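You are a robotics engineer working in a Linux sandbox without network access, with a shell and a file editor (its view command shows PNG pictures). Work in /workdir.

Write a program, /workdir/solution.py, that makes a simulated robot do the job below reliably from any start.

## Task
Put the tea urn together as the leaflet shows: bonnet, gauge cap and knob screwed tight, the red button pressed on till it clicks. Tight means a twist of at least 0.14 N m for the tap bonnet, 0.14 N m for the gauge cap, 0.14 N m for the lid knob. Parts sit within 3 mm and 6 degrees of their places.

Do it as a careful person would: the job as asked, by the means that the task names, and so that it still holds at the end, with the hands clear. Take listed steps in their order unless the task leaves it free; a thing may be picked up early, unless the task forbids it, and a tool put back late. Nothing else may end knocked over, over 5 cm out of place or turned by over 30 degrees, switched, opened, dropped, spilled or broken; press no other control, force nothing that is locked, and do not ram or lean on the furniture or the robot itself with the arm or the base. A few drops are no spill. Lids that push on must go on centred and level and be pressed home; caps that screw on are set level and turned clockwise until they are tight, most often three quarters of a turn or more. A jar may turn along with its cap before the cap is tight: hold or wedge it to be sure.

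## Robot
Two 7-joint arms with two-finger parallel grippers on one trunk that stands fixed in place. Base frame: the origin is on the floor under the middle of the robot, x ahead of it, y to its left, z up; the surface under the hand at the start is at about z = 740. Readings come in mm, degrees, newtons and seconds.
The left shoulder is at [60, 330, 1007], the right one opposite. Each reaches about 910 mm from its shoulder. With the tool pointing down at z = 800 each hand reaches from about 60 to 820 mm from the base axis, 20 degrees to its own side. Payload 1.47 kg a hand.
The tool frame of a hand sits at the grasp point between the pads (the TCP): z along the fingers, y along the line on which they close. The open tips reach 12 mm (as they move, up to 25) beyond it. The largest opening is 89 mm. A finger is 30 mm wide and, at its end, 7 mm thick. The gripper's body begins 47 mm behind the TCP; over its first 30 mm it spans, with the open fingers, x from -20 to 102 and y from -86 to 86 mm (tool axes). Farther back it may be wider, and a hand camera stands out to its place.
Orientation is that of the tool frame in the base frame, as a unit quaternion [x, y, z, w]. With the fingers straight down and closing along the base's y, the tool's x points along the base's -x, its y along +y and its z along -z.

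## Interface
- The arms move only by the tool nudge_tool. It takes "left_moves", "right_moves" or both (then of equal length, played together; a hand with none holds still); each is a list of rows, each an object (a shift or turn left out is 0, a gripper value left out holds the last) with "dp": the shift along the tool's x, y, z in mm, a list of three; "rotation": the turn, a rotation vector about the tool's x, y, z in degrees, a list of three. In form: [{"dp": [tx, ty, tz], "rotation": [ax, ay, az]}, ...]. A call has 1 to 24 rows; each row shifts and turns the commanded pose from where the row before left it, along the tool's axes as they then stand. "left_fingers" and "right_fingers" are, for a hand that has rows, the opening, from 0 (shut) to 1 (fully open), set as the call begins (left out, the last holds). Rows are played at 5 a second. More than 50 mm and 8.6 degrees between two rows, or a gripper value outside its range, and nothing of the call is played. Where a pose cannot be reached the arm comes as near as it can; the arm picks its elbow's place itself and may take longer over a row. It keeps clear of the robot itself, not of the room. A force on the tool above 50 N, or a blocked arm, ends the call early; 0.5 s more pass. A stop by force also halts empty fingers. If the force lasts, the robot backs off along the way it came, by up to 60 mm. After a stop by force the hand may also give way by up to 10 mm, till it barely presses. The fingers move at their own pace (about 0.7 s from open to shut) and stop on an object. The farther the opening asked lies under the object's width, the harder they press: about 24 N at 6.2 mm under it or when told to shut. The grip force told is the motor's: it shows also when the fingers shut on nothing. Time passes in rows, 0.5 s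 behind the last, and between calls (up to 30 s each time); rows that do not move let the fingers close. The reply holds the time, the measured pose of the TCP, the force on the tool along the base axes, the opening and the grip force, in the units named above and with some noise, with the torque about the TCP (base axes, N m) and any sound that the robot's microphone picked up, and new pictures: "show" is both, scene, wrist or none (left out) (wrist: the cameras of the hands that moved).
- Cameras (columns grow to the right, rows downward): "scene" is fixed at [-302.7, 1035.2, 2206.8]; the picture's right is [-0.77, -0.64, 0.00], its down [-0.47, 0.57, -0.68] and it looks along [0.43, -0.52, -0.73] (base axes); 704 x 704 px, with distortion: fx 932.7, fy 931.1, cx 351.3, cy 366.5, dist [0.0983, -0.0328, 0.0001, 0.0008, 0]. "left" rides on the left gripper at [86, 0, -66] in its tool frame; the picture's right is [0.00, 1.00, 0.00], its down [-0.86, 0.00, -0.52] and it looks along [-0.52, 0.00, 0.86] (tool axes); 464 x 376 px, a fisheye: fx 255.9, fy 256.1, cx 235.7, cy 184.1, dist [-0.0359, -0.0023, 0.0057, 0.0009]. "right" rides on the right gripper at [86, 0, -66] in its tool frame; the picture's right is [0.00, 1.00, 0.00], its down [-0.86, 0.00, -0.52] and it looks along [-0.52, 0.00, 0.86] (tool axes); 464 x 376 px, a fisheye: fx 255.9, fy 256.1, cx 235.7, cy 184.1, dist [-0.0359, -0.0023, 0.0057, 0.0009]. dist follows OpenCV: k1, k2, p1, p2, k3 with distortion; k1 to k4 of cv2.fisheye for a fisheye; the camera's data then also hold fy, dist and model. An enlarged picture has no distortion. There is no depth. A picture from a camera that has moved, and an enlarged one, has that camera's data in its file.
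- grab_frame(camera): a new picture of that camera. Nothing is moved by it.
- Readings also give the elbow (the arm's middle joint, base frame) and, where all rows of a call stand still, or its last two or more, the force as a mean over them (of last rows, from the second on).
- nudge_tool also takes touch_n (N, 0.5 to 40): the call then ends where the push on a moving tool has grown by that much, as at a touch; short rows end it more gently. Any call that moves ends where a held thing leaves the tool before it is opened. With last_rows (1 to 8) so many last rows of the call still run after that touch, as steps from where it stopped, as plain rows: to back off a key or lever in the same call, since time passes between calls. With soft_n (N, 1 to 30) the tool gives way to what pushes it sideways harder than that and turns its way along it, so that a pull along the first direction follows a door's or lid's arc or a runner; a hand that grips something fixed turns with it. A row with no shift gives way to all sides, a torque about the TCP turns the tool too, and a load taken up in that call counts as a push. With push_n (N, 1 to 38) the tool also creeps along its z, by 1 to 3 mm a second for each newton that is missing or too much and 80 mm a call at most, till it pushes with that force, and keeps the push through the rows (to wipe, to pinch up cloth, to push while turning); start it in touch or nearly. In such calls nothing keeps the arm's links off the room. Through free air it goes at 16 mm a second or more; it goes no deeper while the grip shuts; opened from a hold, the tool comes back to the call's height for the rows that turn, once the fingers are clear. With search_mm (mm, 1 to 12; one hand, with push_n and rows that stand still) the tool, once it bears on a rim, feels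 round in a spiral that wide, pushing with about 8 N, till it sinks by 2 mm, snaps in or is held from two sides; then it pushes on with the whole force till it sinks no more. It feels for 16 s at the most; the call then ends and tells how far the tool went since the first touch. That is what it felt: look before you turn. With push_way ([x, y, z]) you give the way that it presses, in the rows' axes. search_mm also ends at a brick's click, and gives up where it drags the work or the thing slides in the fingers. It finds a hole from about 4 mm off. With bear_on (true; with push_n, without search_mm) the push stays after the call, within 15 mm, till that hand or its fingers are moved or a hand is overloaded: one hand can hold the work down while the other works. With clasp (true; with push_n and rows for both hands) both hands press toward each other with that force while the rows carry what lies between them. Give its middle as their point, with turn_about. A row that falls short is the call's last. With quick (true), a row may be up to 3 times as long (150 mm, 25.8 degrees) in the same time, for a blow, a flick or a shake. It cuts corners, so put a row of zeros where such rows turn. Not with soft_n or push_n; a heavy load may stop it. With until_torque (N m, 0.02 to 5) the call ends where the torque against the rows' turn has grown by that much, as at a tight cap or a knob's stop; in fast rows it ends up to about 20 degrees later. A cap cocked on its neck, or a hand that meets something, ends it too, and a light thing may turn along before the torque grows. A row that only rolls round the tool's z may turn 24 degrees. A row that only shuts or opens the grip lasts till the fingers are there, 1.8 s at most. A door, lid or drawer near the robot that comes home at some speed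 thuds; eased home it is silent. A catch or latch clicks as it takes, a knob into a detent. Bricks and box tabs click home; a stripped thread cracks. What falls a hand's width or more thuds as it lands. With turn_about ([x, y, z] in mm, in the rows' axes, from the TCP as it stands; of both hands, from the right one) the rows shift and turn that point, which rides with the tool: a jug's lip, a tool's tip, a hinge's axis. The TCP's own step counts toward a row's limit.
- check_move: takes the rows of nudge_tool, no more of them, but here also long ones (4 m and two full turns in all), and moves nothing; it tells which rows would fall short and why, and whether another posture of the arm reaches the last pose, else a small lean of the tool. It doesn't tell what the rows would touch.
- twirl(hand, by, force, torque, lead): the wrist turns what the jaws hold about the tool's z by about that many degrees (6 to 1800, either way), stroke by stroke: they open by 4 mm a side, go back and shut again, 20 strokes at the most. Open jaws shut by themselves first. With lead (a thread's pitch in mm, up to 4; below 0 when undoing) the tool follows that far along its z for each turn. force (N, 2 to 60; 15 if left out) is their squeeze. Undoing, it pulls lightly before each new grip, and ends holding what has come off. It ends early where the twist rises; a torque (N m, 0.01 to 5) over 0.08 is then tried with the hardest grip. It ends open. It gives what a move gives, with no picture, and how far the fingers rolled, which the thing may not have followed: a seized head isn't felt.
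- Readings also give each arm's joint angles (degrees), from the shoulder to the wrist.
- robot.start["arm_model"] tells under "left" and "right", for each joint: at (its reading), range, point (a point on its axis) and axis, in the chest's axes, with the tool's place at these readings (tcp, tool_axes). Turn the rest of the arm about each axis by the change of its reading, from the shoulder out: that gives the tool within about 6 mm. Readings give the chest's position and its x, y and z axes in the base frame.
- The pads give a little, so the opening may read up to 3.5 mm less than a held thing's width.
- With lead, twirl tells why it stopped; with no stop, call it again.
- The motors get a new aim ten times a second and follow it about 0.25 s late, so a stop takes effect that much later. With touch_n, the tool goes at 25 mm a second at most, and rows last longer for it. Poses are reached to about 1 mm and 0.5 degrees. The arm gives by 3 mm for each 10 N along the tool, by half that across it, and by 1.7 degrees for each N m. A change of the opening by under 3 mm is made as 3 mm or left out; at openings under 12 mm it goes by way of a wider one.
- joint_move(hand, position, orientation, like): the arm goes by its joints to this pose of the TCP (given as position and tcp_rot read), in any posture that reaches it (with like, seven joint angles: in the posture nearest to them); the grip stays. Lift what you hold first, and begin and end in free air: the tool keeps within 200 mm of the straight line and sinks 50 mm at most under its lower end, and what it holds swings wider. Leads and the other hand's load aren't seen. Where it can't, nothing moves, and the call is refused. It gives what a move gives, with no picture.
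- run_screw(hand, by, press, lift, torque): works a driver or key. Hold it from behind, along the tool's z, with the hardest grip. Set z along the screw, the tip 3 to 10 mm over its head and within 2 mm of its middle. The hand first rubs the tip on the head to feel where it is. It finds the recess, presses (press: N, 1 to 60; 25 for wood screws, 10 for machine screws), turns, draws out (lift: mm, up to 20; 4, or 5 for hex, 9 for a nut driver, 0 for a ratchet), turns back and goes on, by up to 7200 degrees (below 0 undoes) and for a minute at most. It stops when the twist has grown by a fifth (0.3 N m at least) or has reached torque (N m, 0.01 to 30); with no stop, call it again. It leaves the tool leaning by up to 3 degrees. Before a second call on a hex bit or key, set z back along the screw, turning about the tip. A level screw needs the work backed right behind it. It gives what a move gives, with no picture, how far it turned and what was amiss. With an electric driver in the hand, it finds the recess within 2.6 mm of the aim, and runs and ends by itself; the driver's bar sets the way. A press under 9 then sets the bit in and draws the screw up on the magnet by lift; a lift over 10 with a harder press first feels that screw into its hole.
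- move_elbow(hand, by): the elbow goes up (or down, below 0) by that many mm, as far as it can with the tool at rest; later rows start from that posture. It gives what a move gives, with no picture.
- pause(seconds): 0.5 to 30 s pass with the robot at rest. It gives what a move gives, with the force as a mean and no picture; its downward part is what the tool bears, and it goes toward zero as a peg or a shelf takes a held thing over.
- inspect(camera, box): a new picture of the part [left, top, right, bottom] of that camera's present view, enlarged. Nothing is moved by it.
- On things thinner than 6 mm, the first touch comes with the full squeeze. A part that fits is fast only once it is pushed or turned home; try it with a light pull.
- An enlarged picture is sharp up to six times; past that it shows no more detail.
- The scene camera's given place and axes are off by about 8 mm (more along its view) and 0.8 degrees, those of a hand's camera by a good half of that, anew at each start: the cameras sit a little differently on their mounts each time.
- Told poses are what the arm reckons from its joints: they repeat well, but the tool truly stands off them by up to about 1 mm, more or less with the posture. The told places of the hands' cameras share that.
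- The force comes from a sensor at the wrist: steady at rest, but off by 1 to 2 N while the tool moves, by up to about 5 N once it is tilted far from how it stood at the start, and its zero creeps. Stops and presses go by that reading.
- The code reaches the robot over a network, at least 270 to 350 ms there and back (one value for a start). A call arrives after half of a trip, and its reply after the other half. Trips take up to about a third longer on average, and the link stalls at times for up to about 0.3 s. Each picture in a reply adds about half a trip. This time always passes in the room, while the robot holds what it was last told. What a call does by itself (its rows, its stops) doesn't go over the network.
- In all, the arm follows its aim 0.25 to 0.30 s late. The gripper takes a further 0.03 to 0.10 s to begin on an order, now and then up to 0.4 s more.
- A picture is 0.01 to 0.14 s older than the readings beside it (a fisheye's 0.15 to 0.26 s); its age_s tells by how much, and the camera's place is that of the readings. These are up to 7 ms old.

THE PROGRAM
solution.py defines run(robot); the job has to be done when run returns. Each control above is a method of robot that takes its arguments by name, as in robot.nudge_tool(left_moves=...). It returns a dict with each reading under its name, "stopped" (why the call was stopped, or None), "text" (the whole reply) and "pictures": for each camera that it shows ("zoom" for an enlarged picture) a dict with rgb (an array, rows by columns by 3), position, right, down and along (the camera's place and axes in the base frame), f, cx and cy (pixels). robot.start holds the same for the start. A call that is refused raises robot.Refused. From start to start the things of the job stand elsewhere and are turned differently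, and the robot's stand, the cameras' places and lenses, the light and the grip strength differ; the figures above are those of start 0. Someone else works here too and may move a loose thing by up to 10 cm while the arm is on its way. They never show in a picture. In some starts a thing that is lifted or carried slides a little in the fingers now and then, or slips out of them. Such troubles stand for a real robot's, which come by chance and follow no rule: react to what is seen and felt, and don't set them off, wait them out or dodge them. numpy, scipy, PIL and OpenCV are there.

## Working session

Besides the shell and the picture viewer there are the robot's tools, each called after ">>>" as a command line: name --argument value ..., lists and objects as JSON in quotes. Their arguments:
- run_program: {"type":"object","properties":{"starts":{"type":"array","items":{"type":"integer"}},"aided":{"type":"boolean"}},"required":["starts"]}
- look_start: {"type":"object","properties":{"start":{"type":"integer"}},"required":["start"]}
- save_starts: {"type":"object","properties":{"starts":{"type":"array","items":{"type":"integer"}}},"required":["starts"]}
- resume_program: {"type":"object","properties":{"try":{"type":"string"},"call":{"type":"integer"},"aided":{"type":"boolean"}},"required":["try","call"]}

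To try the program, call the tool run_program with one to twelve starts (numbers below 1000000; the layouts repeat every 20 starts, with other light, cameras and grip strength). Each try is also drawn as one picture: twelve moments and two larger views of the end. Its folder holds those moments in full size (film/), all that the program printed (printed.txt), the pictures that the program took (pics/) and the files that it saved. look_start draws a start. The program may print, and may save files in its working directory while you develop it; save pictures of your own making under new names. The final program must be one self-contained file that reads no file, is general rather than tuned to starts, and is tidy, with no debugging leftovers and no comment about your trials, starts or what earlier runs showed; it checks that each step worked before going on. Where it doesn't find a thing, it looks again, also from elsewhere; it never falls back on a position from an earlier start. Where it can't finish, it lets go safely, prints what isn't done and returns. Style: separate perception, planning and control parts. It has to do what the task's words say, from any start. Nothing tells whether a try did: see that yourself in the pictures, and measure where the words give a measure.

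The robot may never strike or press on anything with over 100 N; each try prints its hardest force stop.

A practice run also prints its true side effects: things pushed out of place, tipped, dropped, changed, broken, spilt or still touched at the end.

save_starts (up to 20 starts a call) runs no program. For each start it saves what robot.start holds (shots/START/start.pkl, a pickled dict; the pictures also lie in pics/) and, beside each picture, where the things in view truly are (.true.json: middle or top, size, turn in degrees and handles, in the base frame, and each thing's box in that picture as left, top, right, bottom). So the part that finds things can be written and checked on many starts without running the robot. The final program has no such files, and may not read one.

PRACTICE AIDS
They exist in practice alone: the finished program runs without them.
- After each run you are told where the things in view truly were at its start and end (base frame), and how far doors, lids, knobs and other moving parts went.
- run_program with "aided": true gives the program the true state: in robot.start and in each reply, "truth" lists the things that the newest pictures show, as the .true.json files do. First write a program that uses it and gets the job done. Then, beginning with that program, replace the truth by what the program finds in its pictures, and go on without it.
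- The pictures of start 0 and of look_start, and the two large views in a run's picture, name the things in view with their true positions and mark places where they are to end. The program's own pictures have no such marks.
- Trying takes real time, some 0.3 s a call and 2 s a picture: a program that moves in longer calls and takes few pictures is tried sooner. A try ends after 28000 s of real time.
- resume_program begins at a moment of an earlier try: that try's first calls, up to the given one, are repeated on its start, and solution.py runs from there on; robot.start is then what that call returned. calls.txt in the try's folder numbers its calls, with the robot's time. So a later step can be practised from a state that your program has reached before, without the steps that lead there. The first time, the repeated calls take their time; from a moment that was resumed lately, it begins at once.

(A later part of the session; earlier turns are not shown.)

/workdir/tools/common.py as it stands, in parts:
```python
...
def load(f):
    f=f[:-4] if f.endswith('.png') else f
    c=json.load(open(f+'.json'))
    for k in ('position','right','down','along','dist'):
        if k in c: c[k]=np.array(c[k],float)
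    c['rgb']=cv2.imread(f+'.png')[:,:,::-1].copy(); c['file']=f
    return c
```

```bash
cd /workdir; cat src/30_planning.py; cat src/40_control.py
```

```text
# ======================================================================================
# Planning: postures, clearance and grasps
# ======================================================================================

class Arm:
    """The kinematics of one arm, always with the elbow straight up."""

    def __init__(self, start, side):
        model = start["arm_model"][side]
        chest = shift(*start["chest position"])
        chest[:3, :3] = np.array(start["chest axes"], float).T
        self.sign = 1 if side == "left" else -1
        self.home, self.limits = np.array(model["at"]), np.array(model["range"])
        self.points, self.axes = apply(chest, model["point"]), unit(np.array(model["axis"]) @ chest[:3, :3].T)
        self.tool = shift(*apply(chest, model["tcp"]))
        self.tool[:3, :3] = Rotation.from_matrix(chest[:3, :3] @ np.array(model["tool_axes"]).T).as_matrix()
        self.shoulder = self.points[0]

    def forward(self, joints):
        """The tool's pose, and a point on each joint's axis with that axis."""
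        turns = Rotation.from_rotvec(self.axes * np.radians(joints - self.home)[:, None]).as_matrix()
        chain, points, axes = np.eye(4), np.empty((7, 3)), np.empty((7, 3))
        for i, (point, axis, link) in enumerate(zip(self.points, self.axes, turns)):
            points[i], axes[i] = chain[:3, :3] @ point + chain[:3, 3], chain[:3, :3] @ axis
            chain[:3, 3] += chain[:3, :3] @ (point - link @ point)
            chain[:3, :3] = chain[:3, :3] @ link
        return chain @ self.tool, points, axes

    def bearing(self, point):
        return math.degrees(math.atan2(point[1] - self.shoulder[1], point[0] - self.shoulder[0]))

    def solve(self, pose):
        """Joint angles for this pose of the tool, or None where it is out of reach or near a limit."""
        free = [0, 1, 3, 4, 5, 6]
        joints = np.array([-self.sign * self.bearing(place_of(pose)), 5, 0, 95, 0, 85, 0.0])
        tool, _, axes = self.forward(joints)
        joints[6] = math.degrees(math.atan2(np.cross(tool[:3, 0], pose[:3, 0]) @ axes[6], tool[:3, 0] @ pose[:3, 0]))
        for _ in range(25):
            tool, points, axes = self.forward(joints)
            miss = np.r_[(pose - tool)[:3, 3] / 300, cv2.Rodrigues(pose[:3, :3] @ tool[:3, :3].T)[0].ravel()]
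            if norm(miss) < 1e-3:
                joints[6] = wrap(joints[6])
                spare = np.minimum(joints - self.limits[:, 0], self.limits[:, 1] - joints)
                return joints if spare.min() > 4 and joints[3] > 28 else None
            slopes = np.vstack([np.cross(axes, tool[:3, 3] - points).T / 300, axes.T])[:, free]
            step = np.degrees(np.linalg.solve(slopes.T @ slopes + 1e-3 * np.eye(6), slopes.T @ miss))
            joints[free] += step * min(1.0, 30 / abs(step).max())
        return None

    def forearm(self, joints):
        """Middles of balls, 60 mm in radius, that cover the arm from the elbow to the gripper."""
        tool, points, _ = self.forward(joints)
        corners = points[3], points[5], apply(tool, (0, 0, -235))
        return np.vstack([np.linspace(corners[0], corners[1], 8), np.linspace(corners[1], corners[2], 3)])

    def strain(self, joints):
        """Grows as the arm comes near full stretch or the end of a joint's range."""
        spare = np.minimum(joints - self.limits[:, 0], self.limits[:, 1] - joints)
        return float(np.sum(np.maximum(0, 1 - spare / 30) ** 2) * 10 + max(0.0, 55 - joints[3]) / 2 + abs(joints[4]) / 15)


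@dataclass
class Room:
    """What is known to stand where."""
    urn: np.ndarray = None
    fixtures: dict = field(default_factory=dict)   # name: shape and pose
    loose: dict = field(default_factory=dict)      # part: pose
    fitted: dict = field(default_factory=dict)     # part: pose

    def site(self, part):
        return self.urn @ shift(*part.site)

    def ceiling(self):
        """Above this height the air is free everywhere."""
        return TABLE + 25 + max([270] + [part.site[2] + part.height for part in self.fitted])

    def things(self, but=None):
        parts = [(part.shape, pose) for part, pose in {**self.loose, **self.fitted}.items() if part is not but]
        return parts + list(self.fixtures.values()) + ([] if self.urn is None else [(URN, self.urn)])

    def clearance(self, points, but=None, enough=80.0):
        """How far these points stay from all known things."""
        least = enough
        for shape, pose in self.things(but):
            near = points[np.linalg.norm(points - pose[:3, 3], axis=1) < shape.size + least]
            if len(near):
                least = min(least, shape.distance(apply(inverse(pose), near)).min())
        return least


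@dataclass
class Plan:
    """How one hand takes a part and where it holds it at its site."""
    side: str
    in_part: np.ndarray
    grasp: np.ndarray
    release: np.ndarray
    cost: float


def grasp_in_part(part, grip, pitch):
    """The tool's pose in the part's frame. A leaning hand holds it nearer the pads' lower corner."""
    pad = min(12.0, pitch / 2.5)
    height = part.floor + (PAD_HALF_WIDTH - 2 - pad) * math.sin(math.radians(pitch))
    return shift(*grip, height) @ attitude(0, pitch) @ shift(-pad, 0, -tip_reach(part.width))


def opening_for(part):
    return min(FULL_OPENING, part.width + 20)


def look_height(part):
    """How far above its grasp the hand stops to look at a part."""
    return part.height - part.floor + 22 + 0.6 * part.radius


def pose_cost(arm, room, tool, skin, rises, but=None, margin=4.0):
    """The cost of coming straight down through these heights to a pose, or None if it can't be done."""
    postures = [arm.solve(shift(z=rise) @ tool) for rise in (rises[0], rises[-1])]
    if any(joints is None for joints in postures) or abs(postures[0][6] - postures[1][6]) > 90:
        return None
    points = apply(tool, skin)
    clear = min(room.clearance(points + rise * UP, but, 30.0) for rise in rises)
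    clear = min(clear, room.clearance(arm.forearm(postures[0]), but, 90.0) - 60)
    if clear < margin:
        return None
    return max(arm.strain(joints) for joints in postures) + 60 / clear + abs(postures[0][6]) / 60


def cheapest(choices):
    return min((choice for choice in choices if choice[0] is not None), key=lambda choice: choice[0], default=(None, None))


def plan_release(arm, room, part, in_part):
    """The best pose of the tool with the part at its site."""
    skin = hand_shape(part.width + 8).skin(12)
    skin = skin[skin[:, 2] < -20]
    if part.oblong:
        yaws = [0]
    elif part.site[:2] == TAP:
        yaws = [arm.sign * yaw for yaw in (10, 25, 40)]
    else:
        yaws = range(0, 360, 20)
    tools = [room.site(part) @ turn(z=yaw) @ in_part for yaw in yaws]
    rises = part.drop, (part.drop + part.hover[2]) / 2, part.hover[2]
    return cheapest((pose_cost(arm, room, tool, skin, rises, part, 0.5), tool) for tool in tools)


def plan_pick(arm, room, part, in_part):
    """The best pose of the tool on the part where it waits."""
    skin = hand_shape(opening_for(part)).skin(12)
    skin = skin[skin[:, 2] < -20] if part.stands else skin
    tools = [room.loose[part] @ turn(z=yaw) @ in_part for yaw in range(0, 360, 180 if part.oblong else 20)]
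    rises = 0, 25, look_height(part), look_height(part) + 60
    return cheapest((pose_cost(arm, room, tool, skin, rises, part), tool) for tool in tools)


def plan_part(arms, room, part):
    """Ways to bring a part to its site, the best first."""
    plans = []
    for (side, arm), pitch, grip in itertools.product(arms.items(), part.pitches, part.grips):
        beyond = -arm.sign * room.loose[part][1, 3]
        if beyond > 230 or norm(place_of(room.loose[part]) - arm.shoulder) > 950:
            continue
        in_part = grasp_in_part(part, grip, pitch)
        pick_cost, grasp = plan_pick(arm, room, part, in_part)
        release_cost, release = (None, None) if grasp is None else plan_release(arm, room, part, in_part)
        if release is not None:
            plans.append(Plan(side, in_part, grasp, release, pick_cost + release_cost + pitch / 3 + max(0, beyond) / 15))
    return sorted(plans, key=lambda plan: plan.cost)


def way_up(arm, room, pose, body):
    """Two poses: straight up from this one as far as needed or possible, and the nearest one above the ceiling."""
    need = max(0.0, room.ceiling() - apply(pose, body)[:, 2].min())
    risen = next((trial for trial in (shift(z=rise) @ pose for rise in spaced(need, 0, 25))
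                  if arm.solve(trial) is not None), pose)
    outward = unit((place_of(pose) - arm.shoulder) * (1, 1, 0))
    for inward in range(0, 301, 30):
        top = shift(*(need * UP - inward * outward)) @ pose
        if arm.solve(top) is not None:
            return risen, top
    return None


def way_across(arm, room, first, last, body, depth=0):
    """Joint moves between two poses above the ceiling, with stops where one move would stray."""
    start, end = arm.solve(first), arm.solve(last)
    poses = [arm.forward(joints)[0] for joints in np.linspace(start, end, 9)]
    sag = room.ceiling() - min(apply(pose, body)[:, 2].min() for pose in poses)
    if depth < 2 and (sag > 10 or norm((poses[4] - blend(first, last, 0.5))[:3, 3]) > 120):
        halfway = way_up(arm, room, poses[4], body)
        if halfway:
            return (way_across(arm, room, first, halfway[1], body, depth + 1)
                    + way_across(arm, room, halfway[1], last, body, depth + 1))
    return [(last, end)]


def plan_route(arm, room, here, goal, body):
    """Stops on the way to a goal: each a pose, with joint angles unless it is reached on a straight line."""
    up, down = way_up(arm, room, here, body), way_up(arm, room, goal, body)
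    if up is None or down is None:
        return None
    stops = [(here, None), (up[0], None), (up[1], None), *way_across(arm, room, up[1], down[1], body),
             (down[0], None), (goal, None)]
    return [stop for before, stop in zip(stops, stops[1:]) if mismatch(before[0], stop[0]) > 0.1
            or stop[1] is not None and mismatch(here, goal) > 0.1]


# ======================================================================================
# Control: one hand with its camera
# ======================================================================================

class Trouble(Exception):
    """A step did not work out; the text says what was seen or felt."""


class Hand:
    """Moves one arm and keeps its latest readings."""

    def __init__(self, robot, side):
        self.robot, self.side, self.arm = robot, side, Arm(robot.start, side)
        self.read(robot.start)
        self.aim = self.pose
        self.mount = np.eye(4)
        self.lens = View(robot.start["pictures"][side], self.pose, self.mount)
        self.camera = inverse(self.pose) @ self.lens.told

    def read(self, reply):
        def reading(name):
            return np.array(reply[f"{self.side}_{name}"], float)

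        self.pose = shift(*reading("position"))
        self.pose[:3, :3] = Rotation.from_quat(reading("tcp_rot")).as_matrix()
        self.force, self.moment, self.joints = reading("contact_force"), reading("moment"), reading("joint angles")
        self.gap, self.squeeze = float(reading("finger_gap")), float(reading("finger_force"))
        self.stopped, self.text = reply["stopped"], reply["text"]

    def call(self, control, **arguments):
        try:
            return getattr(self.robot, control)(**arguments)
        except self.robot.Refused as refusal:
            raise Trouble(f"the robot refused {control}: {refusal}") from refusal

    def play(self, poses, opening=None, **options):
        """Goes through the poses, a row each. Tells whether something stopped it."""
        if opening is not None:
            options[f"{self.side}_fingers"] = float(np.clip(opening / FULL_OPENING, 0, 1))
        for first in range(0, len(poses), 24):
            path = [self.aim, *poses[first:first + 24]]
            steps = [inverse(before) @ after for before, after in zip(path, path[1:])]
            rows = [{"dp": place_of(step).tolist(), "rotation": rotation_of(step).tolist()} for step in steps]
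            self.read(self.call("nudge_tool", **{f"{self.side}_moves": rows}, **options))
            self.aim = path[-1]
            if self.stopped:
                between = [blend(*pair, share) for pair in zip(path, path[1:]) for share in np.linspace(0, 1, 11)]
                self.aim = min(between, key=lambda pose: mismatch(pose, self.pose))
            if mismatch(self.aim, self.pose) > 1.5:
                self.aim = self.pose
            if self.stopped:
                return True
        return False

    def move(self, target, step=40.0, opening=None):
        """Goes straight through free air."""
        for _ in range(3):
            if self.play(line(self.aim, target, step), opening):
                raise Trouble(f"the {self.side} hand was stopped: {self.stopped}")
            if mismatch(target, self.pose) <= 1.5:
                return
        raise Trouble(f"the {self.side} hand can't reach its pose")

    def feel(self, target, force=3.0, step=1.0):
        """Creeps towards a pose. Tells whether it touched something on the way."""
        return self.play(line(self.aim, target, step), touch_n=force)

    def bear_down(self, poses, force, **options):
        """Plays the poses while pushing straight down with this force, then eases off."""
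        way = self.pose[:3, :3].T @ -UP
        stopped = self.play(poses, push_n=force, push_way=way.tolist(), **options)
        return stopped

    def swing(self, target, joints):
        self.read(self.call("joint_move", hand=self.side, position=place_of(target).tolist(), like=joints.tolist(),
                            orientation=Rotation.from_matrix(target[:3, :3]).as_quat().tolist()))
        self.aim = self.pose if self.stopped else target
        if self.stopped:
            raise Trouble(f"the {self.side} arm was stopped: {self.stopped}")

    def set_fingers(self, opening):
        self.play([self.aim], opening)

    def rest(self, seconds=0.5):
        self.read(self.call("pause", seconds=seconds))

    def frame(self):
        return self.view(self.call("grab_frame", camera=self.side), self.side)

    def close_up(self, points, margin=8):
        """An enlarged picture around these points."""
        pixels = self.lens.pixels(apply(inverse(self.pose @ self.camera @ self.mount), points))
        size = np.array(self.lens.rgb.shape[1::-1])
        low, high = np.clip(pixels.min(axis=0), 0, size), np.clip(pixels.max(axis=0), 0, size)
        half = np.clip((high - low).max() / 2 + margin, 39, size.min() / 2 - 1)
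        middle = np.clip((low + high) / 2, half, size - half)
        box = [float(value) for value in (*(middle - half), *(middle + half))]
        return self.view(self.call("inspect", camera=self.side, box=box), "zoom")

    def view(self, reply, name):
        if f"{self.side}_position" in reply:
            self.read(reply)
        else: log('no readings')
        return View(reply["pictures"][name], self.pose, self.mount, [(hand_shape(self.gap), self.pose)])

    def travel(self, room, goal, load=None):
        """Goes up, across at a safe height and down again to the goal."""
        route = plan_route(self.arm, room, self.aim, goal, self.body(load))
        if route is None:
            raise Trouble(f"the {self.side} hand has no free way")
        for pose, joints in route:
            if joints is None:
                self.move(pose)
            else:
                self.swing(pose, joints)

    def body(self, load=None):
        """Points all over the hand and what it holds, in the tool frame."""
        skin = hand_shape(self.gap).skin(20)
        return skin if load is None else np.vstack([skin, load])
```

```bash
cd /workdir; cat src/50_job.py; cat exp/m1.py exp/m2.py exp/sc12.py exp/dev.py; cat tools/dev.sh tools/mock.py tools/lg.sh tools/off.py
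```

```text
# ======================================================================================
# The job
# ======================================================================================

class Job:
    def __init__(self, robot):
        self.hands = {side: Hand(robot, side) for side in ("left", "right")}
        self.arms = {side: hand.arm for side, hand in self.hands.items()}
        self.room = Room()
        for side, arm in self.arms.items():
            self.room.fixtures[side] = Shape([Tube(75, 0, 340)]), shift(*arm.shoulder[:2], TABLE)

    def park(self, hand):
        hand.travel(self.room, shift(290, 520 * hand.arm.sign, 1110) @ attitude(90 * hand.arm.sign))

    def call_on(self, side):
        """The hand of this side, with the other one out of its way."""
        for hand in self.hands.values():
            if hand.side != side:
                self.park(hand)
        return self.hands[side]

    def calibrate(self, hand):
        views = []
        for ahead, yaw in (-90, 0), (-20, 0), (0, 90), (0, 180):
            pose = self.room.urn @ shift(ahead, ahead / 3, 345) @ attitude(yaw * hand.arm.sign)
            hand.travel(self.room, pose)
            views.append(hand.frame())
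        hand.mount, self.room.urn, support = calibrate(views, self.room.urn)
        log('cal', place_of(hand.mount), rotation_of(hand.mount), place_of(self.room.urn), yaw_of(self.room.urn), support)

    def locate(self, hand, part):
        pose = self.room.loose[part]
        view = hand.close_up(apply(pose, part.skin), 20)
        pose = true_pose(part)
        pose, support = refine([view], part.shape, pose, (4, 4, 0, 0, 0, 4 * part.oblong))
        return pose

    def pick(self, part):
        for _ in range(3):
            plan = plan_part(self.arms, self.room, part)[0]
            log('plan', part.name, plan.side, 'pitch %.0f' % (180 - tilt_of(plan.grasp)), 'yaw %.0f -> %.0f' % (wrap(yaw_of(plan.grasp) + 180), wrap(yaw_of(plan.release) + 180)), plan.cost)
            hand = self.call_on(plan.side)
            hand.set_fingers(opening_for(part))
            hand.travel(self.room, shift(z=look_height(part)) @ plan.grasp)
            expected, seen = self.room.loose[part], self.locate(hand, part)
            self.room.loose[part] = seen
            if mismatch(expected, seen) < 12:
                break
        grasp = seen @ inverse(expected) @ plan.grasp
        hand.move(shift(z=part.height - part.floor + 10) @ grasp, 20)
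        if hand.feel(grasp, 4, 4):
            raise Trouble(f"the fingers met something beside the {part.name}")
        hand.set_fingers(0)
        if not -4 < hand.gap - part.width < 2:
            raise Trouble(f"the fingers closed to {hand.gap} mm on the {part.name}")
        held = inverse(hand.pose) @ grasp @ inverse(plan.in_part)
        held[1, 3] = inverse(plan.in_part)[1, 3]
        del self.room.loose[part]
        view = hand.close_up(apply(hand.pose @ held, part.skin))
        refine([view], part.shape, hand.pose @ held, (1, 1, 0, 0, 0, 2 * part.oblong), (6, 4, 3, 2, 1.5))
        hand.move(shift(z=look_height(part)) @ grasp, 20)
        return hand, plan, held

    def line_up(self, hand, part, plan, held):
        """Holds the part over its site and looks at both. Gives the tool's pose with the part in place."""
        site = self.room.site(part)
        facing = turn(z=0 if part.oblong else yaw_of(plan.release @ held) - yaw_of(site))
        hover = shift(*part.hover) @ site @ facing @ inverse(held)
        away = unit((place_of(hover @ held) - apply(hover, CAMERA_PLACE)) * (1, 1, 0))
        hover = shift(*(part.aside * away)) @ hover
        hand.travel(self.room, shift(*part.entry) @ hover, apply(held, part.skin))
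        if part.oblong:
            hand.move(hover, 20)
        guide = self.room.urn
        view = hand.close_up(np.vstack([apply(hand.pose @ held, part.skin), apply(guide, part.guide.skin())]))
        pose, support = refine([view], part.shape, hand.pose @ held, (0.7, 0.3, 2, 1, 1, 2 * part.oblong))
        held = inverse(hand.pose) @ pose
        view.blockers += [(part.shape, pose), (URN, self.room.urn)]
        guide, support = refine([view], part.guide, guide, (1.5, 1.5, 0, 0, 0, 0))
        self.last_view = view
        return guide @ shift(*part.site) @ facing @ inverse(held), held
def setup(robot):
    global SCENE
    TR[0] = Tracer(robot); job = Job(TR[0]); T = TR[0].truth
    job.room.urn = shift(*(np.array(T['tea urn']['centre'][:2]) + [50, 18]), 740)
    for p in PARTS:
        if p.name in T: job.room.loose[p] = true_pose(p)
    for h in job.hands.values(): h.move(shift(z=1130 - h.pose[2, 3]) @ h.pose)
    for side in job.hands: job.calibrate(job.call_on(side))
    for p in PARTS: job.room.loose[p] = true_pose(p)
    return job
_view = Hand.view
def _v(s, pic):
    v = _view(s, pic); c = inverse(s.pose) @ v.told; log('   cam', place_of(c), rotation_of(inverse(s.camera) @ c)); return v
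Hand.view = _v
def run(robot):
    job = setup(robot)
    for part in PARTS[:4]:
        snapshot(job, part.name)
        hand, plan, held = job.pick(part)
        tool, held = job.line_up(hand, part, plan, held)
        site = job.room.site(part); peek(job, place_of(site) + part.hover, 70)
        back = -22 if part is DRIP_PAN else 0
        hand.move(shift(back, 0, part.hover[2]) @ tool, 20)
        hand.move(shift(back, 0, part.mouth - part.site[2] + 5) @ tool, 10)
        deepest = {TAP_SPRING: 15}.get(part, -6)
        t = hand.feel(shift(back, 0, deepest) @ tool, 3, 1.5)
        log('TOUCH', part.name, t, place_of(inverse(job.room.urn) @ hand.pose @ held))
        if back:
            hand.feel(shift(0, 0, hand.aim[2, 3] - tool[2, 3] + .5) @ tool, 5, 2)
            log('SLID', place_of(inverse(job.room.urn) @ hand.pose @ held))
        peek(job, place_of(site), 70)
        hand.set_fingers(part.width + 10)
        hand.move(shift(z=part.hover[2]) @ tool, 10)
        job.room.fitted[part] = site
        view = hand.close_up(apply(site, part.skin), 20); view.blockers.append((URN, job.room.urn))
        refine([view], part.shape, site, (2, 2, 0, 0, 0, 2 * part.oblong)); log('TRUTH', TR[0].truth[part.name])
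        if part.oblong: hand.move(shift(*(part.hover + part.entry)) @ tool, 20)
    snapshot(job, 'end')
def about(point, angle): return shift(*point) @ turn(z=angle) @ shift(*-np.array(point))
def foot(job, hand, held): return place_of(inverse(job.room.urn) @ hand.pose @ held)
def twist(hand, axis): return (hand.moment + np.cross((place_of(hand.pose) - axis) / 1000, hand.force))[2]
def screw_test(job, hand, part, held, hi, lo, push):
    axis = place_of(hand.pose @ held); total = 0; yaw = 0
    for stroke in range(9):
        start = hand.pose; base = hand.aim
        poses = [about(axis, -a) @ base for a in np.arange(4, yaw - lo + .1, 4)]
        stop = hand.bear_down(poses, push, until_torque=0.08)
        turned = wrap(yaw_of(start) - yaw_of(hand.pose)); total += turned; yaw -= turned
        log('STROKE', turned, total, 'dz', hand.pose[2, 3] - start[2, 3], 'twist', twist(hand, axis))
        if stop:
            for i in range(14):
                hand.play([about(axis, -2) @ hand.aim, about(axis, -2) @ hand.aim, about(axis, -2) @ hand.aim]); yaw -= 2
                log('STEP', wrap(yaw_of(start) - yaw_of(hand.pose)), twist(hand, axis))
                if twist(hand, axis) > 0.28: break
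            if twist(hand, axis) > 0.28:
                hand.play([about(axis, 0.5) @ hand.pose]); return
        here = hand.pose; hand.play([here], part.width + 9)
        hand.move(about(axis, hi - yaw) @ here); yaw = hi; hand.set_fingers(0)
def run(robot):
    global SCENE
    job = restore(robot); SCENE = pickle.loads(base64.b64decode(SC))
    for p in job.room.fitted: job.room.fitted[p] = job.room.site(p)
    for part in PARTS:
        if part in job.room.fitted: continue
        snapshot(job, part.name)
        try:
            hand, plan, held = job.pick(part)
            tool, held = job.line_up(hand, part, plan, held)
            site = job.room.site(part)
            if part is TAP_BONNET: tap, _ = refine([job.last_view], TAP_MOUTH, job.room.urn, (1.5, 1.5, 0, 0, 0, 0)); centred = shift(*(place_of(tap @ shift(*part.site)) - place_of(tool @ held))) @ tool
            hand.move(shift(0, 0, part.hover[2]) @ tool, 20)
            hand.move(shift(0, 0, part.mouth - part.site[2] + 4) @ tool, 10)
            if part is TAP_BONNET:
                hand.feel(shift(z=150 - 133) @ tool, 3, 1); log('TOUCH0', foot(job, hand, held)); tool = centred
                hand.move(shift(z=hand.aim[2, 3] - tool[2, 3]) @ tool)
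            deepest = {SEALING_RING: 12}.get(part, -8)
            t = hand.feel(shift(0, 0, deepest) @ tool, 3, 2.5 if part.mouth - part.site[2] > 40 else 1)
            log('TOUCH', part.name, t, foot(job, hand, held))
            if part is TAP_BONNET: screw_test(job, hand, part, held, 25 * hand.arm.sign + 30 - wrap(yaw_of(tool) + 180) - (10 if hand.side == 'left' else -10), 25 * hand.arm.sign - 40 - wrap(yaw_of(tool) + 180) + (0 if hand.side == 'left' else 10), 5)
            if part in (GAUGE_CAP, LID_KNOB): screw_test(job, hand, part, held, 45, -45, 5)
            if part in (TAP_BUTTON, URN_LID):
                for f in (5, 10, 15, 20, 26)[:2 if part is URN_LID else 5]:
                    hand.bear_down([hand.aim] * 5, f); log('PRESS', f, foot(job, hand, held))
                    if 'click' in hand.text: break
                hand.play([hand.pose])
            peek(job, place_of(site) + [0, 0, part.height], 70)
            hand.set_fingers(part.width + 8)
            hand.move(shift(z=tool[2, 3] + part.hover[2] - hand.aim[2, 3]) @ hand.aim, 15)
            t = TR[0].truth[part.name]; job.room.fitted[part] = site
            view = hand.close_up(apply(site, part.skin), 20); view.blockers.append((URN, job.room.urn)); t = TR[0].truth[part.name]; log('TRUTH', t)
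            site = shift(z=t['foot_top_z'][0] - site[2, 3]) @ site
            refine([view], part.shape, site, (2, 2, 0, 0, 0, 0))
        except Exception:
            log(traceback.format_exc()); break
        if part.name == LAST: break
    snapshot(job, 'end')
SC='gASVDwIAAAAAAAB9lCiMCHBvc2l0aW9ulIwWbnVtcHkuX2NvcmUubXVsdGlhcnJheZSMDF9yZWNvbnN0cnVjdJSTlIwFbnVtcHmUjAduZGFycmF5lJOUSwCFlEMBYpSHlFKUKEsBSwOFlGgFjAVkdHlwZZSTlIwCZjiUiYiHlFKUKEsDjAE8lE5OTkr/////Sv////9LAHSUYolDGM3MzMzMTGpAMzMzMzMLjEDNzMzMzCCUQJR0lGKMBXJpZ2h0lGgEaAdLAIWUaAmHlFKUKEsBSwOFlGgRiUMYbHh6pSxD7r8JG55eKcvUvwAAAAAAAAAAlHSUYowEZG93bpRoBGgHSwCFlGgJh5RSlChLAUsDhZRoEYlDGH9qvHSTGMS/c2iR7Xw/3T9qvHSTGATsv5R0lGKMBWFsb25nlGgEaAdLAIWUaAmHlFKUKEsBSwOFlGgRiUMYaJHtfD810j/l0CLb+X7qvz9XW7G/7N6/lHSUYowBZpRHQIhkzMzMzM2MAmN4lEdAdfTMzMzMzYwCY3mUR0B26AAAAAAAjAJmeZRHQIhZmZmZmZqMBGRpc3SUaARoB0sAhZRoCYeUUpQoSwFLBYWUaBGJQyh8YTJVMCq5Pwkbnl4py6C/LUMc6+I2Gj8tQxzr4jZKPwAAAAAAAAAAlHSUYowFbW9kZWyUjAZyYWRpYWyUjAVhZ2Vfc5RHP6ysCDEm6Xl1Lg=='


# ---------------- development wrapper (never part of the final file) ----------------
import pickle, base64, time, os, traceback
np.set_printoptions(precision=2, suppress=True, linewidth=170)
LOG = open('log.txt', 'w')
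def log(*a): print(*a, file=LOG, flush=True)
class Tracer:
    def __init__(s, robot, start=None, n=0):
        s.robot, s.Refused, s.n, s.truth = robot, robot.Refused, n, {}
        s.start = dict(robot.start)
        if start:
            for k in ('arm_model', 'pictures'): s.start[k] = start[k]
            s.first = start
        else: s.first = robot.start
        s.note(robot.start)
    def note(s, r):
        t = r.get('truth') or []
        for x in (t['things'] if isinstance(t, dict) else t): s.truth[x['name']] = x
    def __getattr__(s, name):
        def f(**k):
            s.n += 1
            try: r = getattr(s.robot, name)(**k)
            except s.robot.Refused as e:
                log('#%d' % s.n, name, 'REFUSED', e); raise
            s.note(r)
            side = k.get('hand') or k.get('camera') or ('left' if 'left_moves' in k else 'right' if 'right_moves' in k else getattr(s, 'side', 'left'))
            s.side = side if side != 'scene' else s.side
            if name in ('inspect', 'grab_frame', 'check_move'): log('#%d' % s.n, name, side, r['text'][:300] if name == 'check_move' else '')
            else:
                g = lambda q: np.array(r[side + '_' + q])
                o = {a: (np.round(b, 2).tolist() if not isinstance(b, (str, bool)) else b) for a, b in k.items() if not a.endswith('_moves') and a not in ('position', 'orientation', 'like', 'hand')}
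                snd = [x for x in r['text'].replace('\n', ' ').split('. ') if any(w in x.lower() for w in ('sound', 'click', 'thud', 'crack', 'microphone', 'felt', 'short'))]
                R = Rotation.from_quat(g('tcp_rot')).as_matrix()
                log('#%d %.0fs' % (s.n, r['clock']), name[:5], side[0], len(k.get(side + '_moves', [])), o or '', 'p', g('position'), 'yaw %.1f' % wrap(yaw_of(R) + 180), 'f', g('contact_force'), 'm', g('moment'), 'gap', g('finger_gap'), g('finger_force'), ('STOP ' + str(r['stopped'])[8:].replace('the commanded pose now lies on the row', '').replace('the force on the tool changed by as much as was asked', 'touch')[:90]) if r['stopped'] else '')
                odd = [x for x in r['text'].split('\n') if not x.startswith(('left', 'right', 'chest', 'clock', 'stopped'))]
                if odd: log('    TEXT', odd)
            return r
        return f
TR = [None]
def draw(view, shape, pose, tag):
    k = 1.5; im = cv2.resize(np.sqrt(view.rgb[:, :, ::-1] * 255.).astype(np.uint8), None, fx=k, fy=k)
    for u in view.project(apply(pose, view.edge_points(shape, pose)[:, :3])): cv2.circle(im, tuple((((u + .5) * k - .5) * 16).astype(int)), 14, (0, 0, 255), -1, 16, 4)
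    cv2.imwrite('fit_%03d_%s.jpg' % (TR[0].n, tag), im)
_refine = refine; _count = [0]
def refine(views, shape, pose, spread, *a, **k):
    out, sup = _refine(views, shape, pose, spread, *a, **k); d = inverse(pose) @ out; _count[0] += 1
    log('   fit', _count[0], 'at', place_of(out), 'd', place_of(d), rotation_of(d), 'sup %.2f' % sup)
    if len(views) <= 2:
        draw(views[0], shape, out, str(_count[0]))
        pickle.dump(([dict(v.__dict__, image=None, rgb=None, blockers=[p for _, p in v.blockers]) for v in views], pose, out, spread), open('fit_%03d_%d.pkl' % (TR[0].n, _count[0]), 'wb'))
    return out, sup
def snapshot(job, tag):
    named = lambda d: {p.name: v for p, v in d.items()}
    first = {'arm_model': TR[0].first['arm_model'], 'pictures': {k: dict(v, rgb=np.zeros((376, 464, 3), np.uint8)) for k, v in TR[0].first['pictures'].items() if k != 'scene'}}
    st = dict(n=TR[0].n, start=first, urn=job.room.urn, loose=named(job.room.loose), fitted=named(job.room.fitted), truth=TR[0].truth,
              hands={k: (h.mount, h.camera) for k, h in job.hands.items()}, extra=getattr(job, 'extra', None), free=getattr(job.room, 'free', None))
    import zlib; open('state_%03d_%s.b64' % (TR[0].n, tag.replace(' ', '_')), 'wb').write(base64.b64encode(zlib.compress(pickle.dumps(st))))
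    log('=== state', TR[0].n, tag, 'cpu %.0f' % time.process_time())
def restore(robot):
    import zlib; st = pickle.loads(zlib.decompress(base64.b64decode(STATE)))
    TR[0] = Tracer(robot, st['start'], st['n']); TR[0].truth = {**st['truth'], **TR[0].truth}
    job = Job(TR[0]); by = {p.name: p for p in PARTS}
    job.room.urn = st['urn']; job.room.loose = {by[k]: v for k, v in st['loose'].items()}; job.room.fitted = {by[k]: v for k, v in st['fitted'].items()}
    job.room.free = st.get('free')
    for k, h in job.hands.items(): h.mount, h.camera = st['hands'][k]; h.camera[:3, 3] = CAMERA_PLACE
    return job
def true_pose(part):
    t = TR[0].truth[part.name]; return shift(*t['centre'][:2], 740 + part.stands) @ turn(z=t['yaw'] + 90)
def peek(job, point, half=60, tag=''):
    c = TR[0].first['pictures'].get('scene') or SCENE
    if c is None: return
    X = np.array([(np.array(point) - c['position']) @ np.array(c[k]) for k in ('right', 'down', 'along')]); u = X[:2] / X[2]; u = u * (1 + c['dist'][0] * (u @ u)) * c['f'] + [c['cx'], c['cy']]
    h = half * c['f'] / X[2]; u = np.clip(u, h, 704 - h)
    TR[0].inspect(camera='scene', box=[float(a) for a in (*(u - h), *(u + h))])

SCENE = None
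#!/bin/bash
# dev.sh main.py [state.b64]
cd /workdir; cat src/[0-9]*.py exp/dev.py > solution.py
[ -n "$2" ] && echo "STATE='$(cat $2)'" >> solution.py
cat $1 >> solution.py; python3 -m py_compile solution.py; date
"""dry run of solution.py with a kinematic fake robot: mock.py START"""
import sys,os,time; sys.path.insert(0,'/workdir/tools')
from common import *
import runpy
from scipy.spatial.transform import Rotation as Ro
S=int(sys.argv[1]); os.makedirs(f'/tmp/mock{S}',exist_ok=True); os.chdir(f'/tmp/mock{S}')
for f in glob.glob('*'): os.remove(f)
G={'__name__':'sol'}; exec(compile(open('/workdir/solution.py').read(),'/workdir/solution.py','exec'),G)
class Robot:
    class Refused(Exception): pass
    def __init__(s):
        s.start=pickle.load(open(f'/workdir/shots/{S}/start.pkl','rb')); T={}
        for c in ('scene','left','right'):
            for t in json.load(open(f'/workdir/shots/{S}/pics/000_{c}.true.json'))['things']: T[t['name']]=t
        s.start['truth']=list(T.values()); s.r=dict(s.start); s.P={}; s.C={}; s.t=0
        for k in ('left','right'):
            P=G['shift'](*s.r[k+'_position']); P[:3,:3]=Ro.from_quat(s.r[k+'_tcp_rot']).as_matrix(); s.P[k]=P
            s.C[k]=np.linalg.inv(P)@G['View'](s.start['pictures'][k],P,np.eye(4)).told
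    def reply(s,**k):
        for h,P in s.P.items(): s.r[h+'_position']=P[:3,3].round(1); s.r[h+'_tcp_rot']=Ro.from_matrix(P[:3,:3]).as_quat().round(3)
        return dict(s.r,clock=s.t,**k)
    def nudge_tool(s,**k):
        for h in s.P:
            rows=k.get(h+'_moves',[]); assert len(rows)<=24
            for r in rows:
                assert np.linalg.norm(r['dp'])<=50 and np.linalg.norm(r['rotation'])<=8.6,r
                s.P[h]=s.P[h]@G['nudge']([*r['dp'],*r['rotation']]); s.t+=.2
            if h+'_fingers' in k: s.r[h+'_finger_gap']=k[h+'_fingers']*88.8 or max(1.9,s.r[h+'_finger_gap']-20)
        s.t+=.9; return s.reply()
    def joint_move(s,hand,position,orientation,like):
        s.P[hand]=G['shift'](*position); s.P[hand][:3,:3]=Ro.from_quat(orientation).as_matrix(); s.t+=4; return s.reply()
    def pause(s,seconds): return s.reply()
    def pic(s,c):
        if c=='scene': return s.start['pictures'][c]
        C=s.P[c]@s.C[c]; return dict(s.start['pictures'][c],rgb=np.full((376,464,3),90,np.uint8),position=C[:3,3],right=C[:3,0],down=C[:3,1],along=C[:3,2])
    def grab_frame(s,camera): return s.reply(pictures={camera:s.pic(camera)})
    def inspect(s,camera,box): return s.reply(pictures={'zoom':s.pic(camera)})
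R=Robot(); G['run'](R); print('mock done',R.t,'cpu',time.process_time())
#!/bin/bash
# lg.sh run [from to]: short log
d=$(ls -d /workdir/runs/$1* | head -1)
if [ -z "$2" ]; then grep -vE '^#[0-9]+ [0-9]+s .*[0-9] *$|^#[0-9]+ (inspect|grab)|^   cam' $d/log.txt | cut -c1-210 | tr -s ' '
else awk -v a=$2 -v b=$3 '/^#[0-9]+/{n=substr($1,2)+0} n>=a&&n<=b' $d/log.txt | cut -c1-230 | tr -s ' '; fi
import sys; sys.path.insert(0,'/workdir/tools')
from common import *
import time
for f in sorted(glob.glob('/workdir/src/[0-3]*.py')): exec(open(f).read())
np.set_printoptions(precision=2,suppress=True,linewidth=170)
def saved(run,k):
    """view, prior pose, result pose of fit k of a run"""
    d=glob.glob(f'/workdir/runs/{run}*')[0]; f=glob.glob(f'{d}/fit_*_{k}.pkl')[0]
    vs,pose,out,spread=pickle.load(open(f,'rb')); s=vs[0]
    for j in sorted(glob.glob(f'{d}/pics/*.json')):
        c=json.load(open(j))
        if 'f' in c and abs(c['f']-s['focal'][0])<.01 and abs(c['cx']-s['centre'][0])<.01 and norm(np.array(c['position'])-s['told'][:3,3])<4: break
    else: raise Exception('no pic')
    tool=s['blockers'][0]; v=View(load(j[:-5]),tool,inverse(s['told'])@s['pose']); v.pose=s['pose']; v.tool=tool; v.file=j
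    return v,pose,out
def overlay(items,out='/workdir/view/a.png',cols=4,k=1.0):
    ims=[]
    for v,sh,po in items:
        im=cv2.resize(np.sqrt(v.rgb[:,:,::-1]*255.).astype(np.uint8),None,fx=k,fy=k)
        for u in v.project(apply(po,v.edge_points(sh,po)[:,:3])): cv2.circle(im,tuple((((u+.5)*k-.5)*16).astype(int)),12,(0,0,255) if v.rgb[...,0].mean()<v.rgb[...,2].mean() else (0,255,0),-1,16,4)
        n=int(464*k); b=np.zeros((n,n,3),np.uint8); b[:im.shape[0],:im.shape[1]]=im[:n,:n]; ims.append(b)
    while len(ims)%cols: ims.append(ims[0]*0)
    cv2.imwrite(out,np.vstack([np.hstack(ims[i:i+cols]) for i in range(0,len(ims),cols)]))
def dims(name,make,d0,groups,prior=3.,reaches=(12,8,6,4,3,2,2,1.5,1.5)):
    """groups: list of (view,pose); each has free x,y"""
    keys=list(d0); d=dict(d0); P=[p for _,p in groups]
    for reach in reaches:
        O=[];J=[];W=[]
        for gi,(v,_) in enumerate(groups):
            eye=apply(inverse(P[gi]),place_of(v.pose)); sh=make(**d); rows=sh.outline(eye)
            ok=v.inside(v.project(apply(P[gi],rows[:,:3])))&~sh.hides(rows[:,:3],eye)
            for b,w in v.blockers: ok&=~b.hides(apply(inverse(w)@P[gi],rows[:,:3]),apply(inverse(w),place_of(v.pose)))
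            pr=lambda r,po:v.project(apply(po,r))/v.grain
            u=pr(rows[ok,:3],P[gi]); n=unit(pr(rows[ok,:3]+.1*rows[ok,3:],P[gi])-u)[:,::-1]*(1,-1)
            o,s=v.nearest_edges(u*v.grain,n,reach); j=np.zeros((len(u),len(keys)+2*len(groups)))
            for i,k in enumerate(keys):
                for e in (1e-3,-1e-3):
                    r2=make(**{**d,k:d[k]+e}).outline(eye)
                    if len(r2)==len(rows): break
                j[:,i]=np.clip(((pr(r2[ok,:3],P[gi])-u)*n).sum(1)/e,-30,30)
            for i,dl in enumerate((shift(x=.01),shift(y=.01))): j[:,len(keys)+2*gi+i]=((pr(rows[ok,:3],P[gi]@dl)-u)*n).sum(1)/.01
            O.append(o);J.append(j);W.append(np.clip(s/3-.6,0,1))
        O,J,W=np.concatenate(O),np.vstack(J),np.concatenate(W); st=np.zeros(J.shape[1])
        for _ in range(6):
            m=O-J@st; w=W/(1+(m/(.25*reach))**2)**2; st=np.linalg.solve(J.T@(J*w[:,None])+np.eye(len(st))*prior,J.T@(w*O))
        for i,k in enumerate(keys): d[k]+=st[i]
        for gi in range(len(groups)): s=st[len(keys)+2*gi:]; P[gi]=P[gi]@shift(s[0],s[1])
    print(name,' '.join('%s=%.2f'%kv for kv in d.items()),'sup %.2f'%np.mean(W*(abs(m)<.9)),[place_of(p) for p in P])
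    return [(v,make(**d),p) for (v,_),p in zip(groups,P)]
```

View /workdir/start0/pics/000_scene.png

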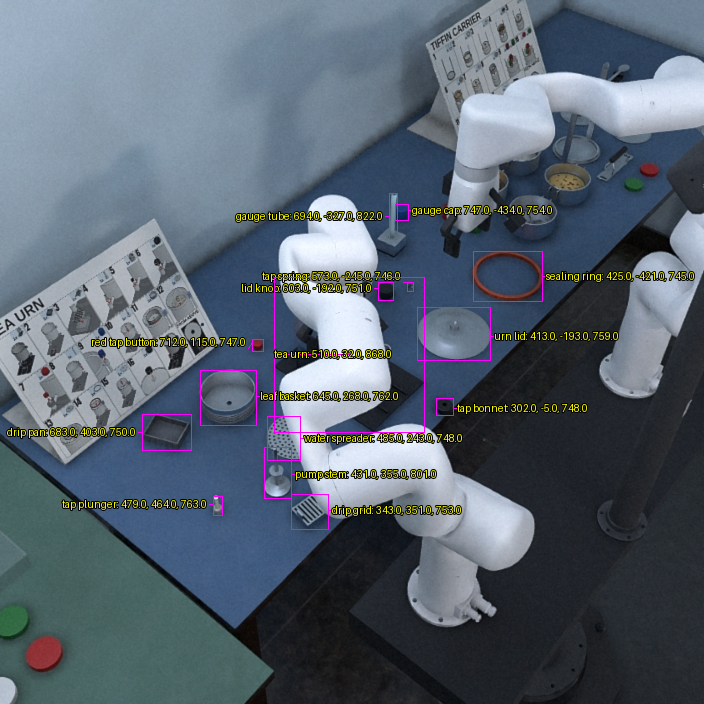

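```bash
cd /workdir; ls runs view; ls runs/008_start12 runs/008_start12/pics | head -120; cat tools/common.py tools/mont.py tools/survey.py tools/plantest.py; python3 - <<E
import json
t=json.load(open('shots/12/pics/000_scene.true.json'))
for x in t['things']: print(x)
E
```

```text
runs:
002_start1
003_start0
004_start12
005_start12
006_start12
007_start12
008_start0
008_start12
009_start12
010_start12
011_start12
012_start12
013_start12

view:
a.png
all.png
survey.txt
runs/008_start12:
calls.txt
film
film.png
pics
printed.txt
solution.py

runs/008_start12/pics:
000_left.json
000_left.png
000_right.json
000_right.png
000_scene.json
000_scene.png
009_left.json
009_left.png
012_left.json
012_left.png
014_left.json
014_left.png
016_left.json
016_left.png
019_left.json
019_left.png
021_left.json
021_left.png
024_left.json
024_left.png
026_left.json
026_left.png
032_right.json
032_right.png
035_right.json
035_right.png
037_right.json
037_right.png
040_right.json
040_right.png
042_right.json
042_right.png
044_right.json
044_right.png
047_right.json
047_right.png
049_right.json
049_right.png
056_zoom.json
056_zoom.png
061_zoom.json
061_zoom.png
066_zoom.json
066_zoom.png
071_zoom.json
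071_zoom.png
076_zoom.json
076_zoom.png
081_zoom.json
081_zoom.png
086_zoom.json
086_zoom.png
091_zoom.json
091_zoom.png
096_zoom.json
096_zoom.png
100_zoom.json
100_zoom.png
105_zoom.json
105_zoom.png
110_zoom.json
110_zoom.png
115_zoom.json
115_zoom.png
119_zoom.json
119_zoom.png
124_zoom.json
124_zoom.png
128_zoom.json
128_zoom.png
133_zoom.json
133_zoom.png
137_zoom.json
137_zoom.png
142_zoom.json
142_zoom.png
import json,cv2,numpy as np,glob,pickle,sys
sys.path.insert(0,'/workdir/exp')
def load(f):
    f=f[:-4] if f.endswith('.png') else f
    c=json.load(open(f+'.json'))
    for k in ('position','right','down','along','dist'):
        if k in c: c[k]=np.array(c[k],float)
    c['rgb']=cv2.imread(f+'.png')[:,:,::-1].copy(); c['file']=f
    return c
#!/usr/bin/env python3
"""mont.py out cols size files..."""
import sys,cv2,numpy as np,os
out,cols,size=sys.argv[1],int(sys.argv[2]),int(sys.argv[3])
ims=[]
for f in sys.argv[4:]:
    a=cv2.imread(f); h,w=a.shape[:2]; k=size/max(h,w)
    a=cv2.resize(a,(int(w*k),int(h*k)),interpolation=cv2.INTER_AREA if k<1 else cv2.INTER_CUBIC)
    if os.environ.get('ROT'): a=a[::-1,::-1].copy()
    if os.environ.get('GAMMA'): a=(255*(a/255.)**float(os.environ['GAMMA'])).astype(np.uint8)
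    b=np.zeros((size,size,3),np.uint8); b[:a.shape[0],:a.shape[1]]=a
    cv2.putText(b,os.path.basename(f)[:-4],(4,16),0,0.5,(0,255,255),1); ims.append(b)
while len(ims)%cols: ims.append(np.zeros((size,size,3),np.uint8))
cv2.imwrite(out,np.vstack([np.hstack(ims[i:i+cols]) for i in range(0,len(ims),cols)]))
import json,pickle,numpy as np,cv2
allp={}
for s in range(20):
    d=pickle.load(open(f'shots/{s}/start.pkl','rb'))
    T={}
    for c in ('scene','left','right'):
        for t in json.load(open(f'shots/{s}/pics/000_{c}.true.json'))['things']: T[t['name']]=t
    print(s,'L',d['left_position'],'R',d['right_position'],'chest',d['chest position'],'cam',d['pictures']['scene']['position'],d['pictures']['scene']['f'], d['pictures']['left']['f'],len(T))
    for n,t in T.items(): allp.setdefault(n,[]).append((s,t))
for n,l in allp.items():
    print(n)
    for s,t in l: print('   ',s,t['centre'],t['size'],t['yaw'],t['tilt'],t['foot_top_z'], {k:v for k,v in t.items() if k not in ('centre','size','yaw','tilt','foot_top_z','box','name')} or '')
ims=[cv2.resize(cv2.imread(f'shots/{s}/pics/000_scene.png'),(400,400),interpolation=cv2.INTER_AREA) for s in range(20)]
cv2.imwrite('view/all.png',np.vstack([np.hstack(ims[i*5:i*5+5]) for i in range(4)]))
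import sys,time; sys.path.insert(0,'/workdir/tools')
from common import *
for f in ('00_geometry','10_models','30_planning'): exec(open(f'/workdir/src/{f}.py').read())
def truth(s):
    T={}
    for c in ('scene','left','right'):
        for t in json.load(open(f'/workdir/shots/{s}/pics/000_{c}.true.json'))['things']: T[t['name']]=t
    return T
for s in map(int,sys.argv[1:]):
    st=pickle.load(open(f'/workdir/shots/{s}/start.pkl','rb')); T=truth(s)
    arms={k:Arm(st,k) for k in ('left','right')}; room=Room(shift(*(np.array(T['tea urn']['centre'][:2])+[50,18]),740))
    for k,a in arms.items(): room.fixtures[k]=(Shape([Tube(75,0,340)]),shift(*a.shoulder[:2],740))
    room.fixtures['leaf']=(Shape([Block((-80,80),(-200,200),(0,100)),Block((-40,80),(-200,200),(0,266))]),room.urn@shift(300,268))
    for p in PARTS:
        if p.name in T: t=T[p.name]; room.loose[p]=shift(*t['centre'][:2],740+p.stands)@turn(z=t['yaw']+90)
    out=[];t0=time.time()
    for p in PARTS:
        if p not in room.loose: out.append(p.name.split()[-1]+':?'); continue
        pl=plan_part(arms,room,p)
        out.append(p.name.split()[-1]+':'+('NONE%s'%place_of(room.loose[p])[:2] if not pl else '%s%.0f/%.0f'%(pl[0].side[0],180-tilt_of(pl[0].grasp),pl[0].cost)))
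        del room.loose[p]; room.fitted[p]=room.site(p)
    print(s,' '.join(out),'%.0fs'%(time.time()-t0),flush=True)
{'name': 'drip pan', 'centre': [499.0, 388.0, 750.0], 'size': [56.0, 75.0, 20.0], 'yaw': 40.0, 'tilt': 0, 'foot_top_z': [740.0, 760.0], 'box': [209, 529, 287, 610]}
{'name': 'drip grid', 'centre': [272.0, 305.0, 753.0], 'size': [48.0, 67.0, 27.0], 'yaw': 175.0, 'tilt': 0, 'foot_top_z': [740.0, 767.0], 'box': [461, 527, 529, 603]}
{'name': 'tap plunger', 'centre': [241.0, 170.0, 763.0], 'size': [16.0, 16.0, 46.0], 'yaw': 6.0, 'tilt': 0, 'foot_top_z': [740.0, 786.0], 'box': [536, 460, 552, 500]}
{'name': 'tap spring', 'centre': [288.0, -269.0, 746.0], 'size': [15.0, 15.0, 13.0], 'yaw': -138.0, 'tilt': 0, 'foot_top_z': [740.0, 753.0], 'box': [541, 318, 552, 329]}
{'name': 'gauge tube', 'centre': [585.0, -374.0, 822.0], 'size': [12.0, 12.0, 155.0], 'yaw': -90.0, 'tilt': 0, 'foot_top_z': [745.0, 900.0]}
{'name': 'pump stem', 'centre': [299.0, 455.0, 801.0], 'size': [50.0, 50.0, 122.0], 'yaw': -70.0, 'tilt': 0, 'foot_top_z': [740.0, 862.0], 'box': [400, 572, 463, 714]}
{'name': 'leaf basket', 'centre': [557.0, 153.0, 762.0], 'size': [111.0, 111.0, 45.0], 'yaw': -109.0, 'tilt': 0, 'foot_top_z': [740.0, 785.0], 'box': [240, 383, 331, 462]}
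{'name': 'white filter disc', 'centre': [378.0, 298.0, 756.0], 'size': [98.0, 96.0, 32.0], 'yaw': -85.0, 'tilt': 0, 'foot_top_z': [740.0, 772.0], 'box': [345, 510, 440, 578]}
{'name': 'water spreader', 'centre': [337.0, 137.0, 748.0], 'size': [114.0, 111.0, 16.0], 'yaw': -92.0, 'tilt': 0, 'foot_top_z': [740.0, 756.0], 'box': [415, 434, 513, 493]}
{'name': 'sealing ring', 'centre': [341.0, -548.0, 745.0], 'size': [159.0, 159.0, 10.0], 'yaw': 1.0, 'tilt': 0, 'foot_top_z': [740.0, 750.0], 'box': [492, 242, 579, 279]}
{'name': 'urn lid', 'centre': [437.0, -280.0, 759.0], 'size': [159.0, 159.0, 39.0], 'yaw': -78.0, 'tilt': 0, 'foot_top_z': [740.0, 779.0], 'box': [456, 292, 504, 333]}
{'name': 'tap bonnet', 'centre': [245.0, -218.0, 748.0], 'size': [34.0, 34.0, 16.0], 'yaw': -70.0, 'tilt': 0, 'foot_top_z': [740.0, 756.0], 'box': [560, 331, 585, 349]}
{'name': 'red tap button', 'centre': [440.0, -416.0, 747.0], 'size': [22.0, 22.0, 14.0], 'yaw': -67.0, 'tilt': 0, 'foot_top_z': [740.0, 754.0], 'box': [465, 272, 476, 284]}
{'name': 'gauge cap', 'centre': [652.0, -200.0, 754.0], 'size': [30.0, 30.0, 28.0], 'yaw': 44.0, 'tilt': 0, 'foot_top_z': [740.0, 768.0], 'box': [308, 295, 327, 317]}
{'name': 'lid knob', 'centre': [611.0, -498.0, 751.0], 'size': [36.0, 36.0, 22.0], 'yaw': 164.0, 'tilt': 0, 'foot_top_z': [740.0, 762.0]}
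{'name': 'tea urn', 'centre': [410.0, -68.0, 868.0], 'size': [206.0, 270.0, 256.0], 'yaw': -90.0, 'tilt': 0, 'foot_top_z': [740.0, 996.0], 'box': [329, 172, 545, 427]}
```

```bash
cd /workdir; P=runs/008_start12/pics; GAMMA=0.7 python3 tools/mont.py view/a.png 4 464 $P/009_left.png $P/012_left.png $P/014_left.png $P/016_left.png $P/032_right.png $P/035_right.png $P/037_right.png $P/040_right.png $P/019_left.png $P/021_left.png $P/024_left.png $P/026_left.png; ls runs/002_start1/pics runs/003_start0/pics runs/004_start12/pics | head -120
```

```text
runs/002_start1/pics:
000_left.json
000_left.png
000_right.json
000_right.png
000_scene.json
000_scene.png

runs/003_start0/pics:
000_left.json
000_left.png
000_right.json
000_right.png
000_scene.json
000_scene.png
001_zoom.json
001_zoom.png
002_zoom.json
002_zoom.png
003_zoom.json
003_zoom.png
004_zoom.json
004_zoom.png
005_zoom.json
005_zoom.png
006_zoom.json
006_zoom.png

runs/004_start12/pics:
000_left.json
000_left.png
000_right.json
000_right.png
000_scene.json
000_scene.png
001_zoom.json
001_zoom.png
002_zoom.json
002_zoom.png
003_zoom.json
003_zoom.png
004_zoom.json
004_zoom.png
005_zoom.json
005_zoom.png
006_zoom.json
006_zoom.png
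007_zoom.json
007_zoom.png
008_zoom.json
008_zoom.png
009_zoom.json
009_zoom.png
010_zoom.json
010_zoom.png
011_zoom.json
011_zoom.png
013_zoom.json
013_zoom.png
```

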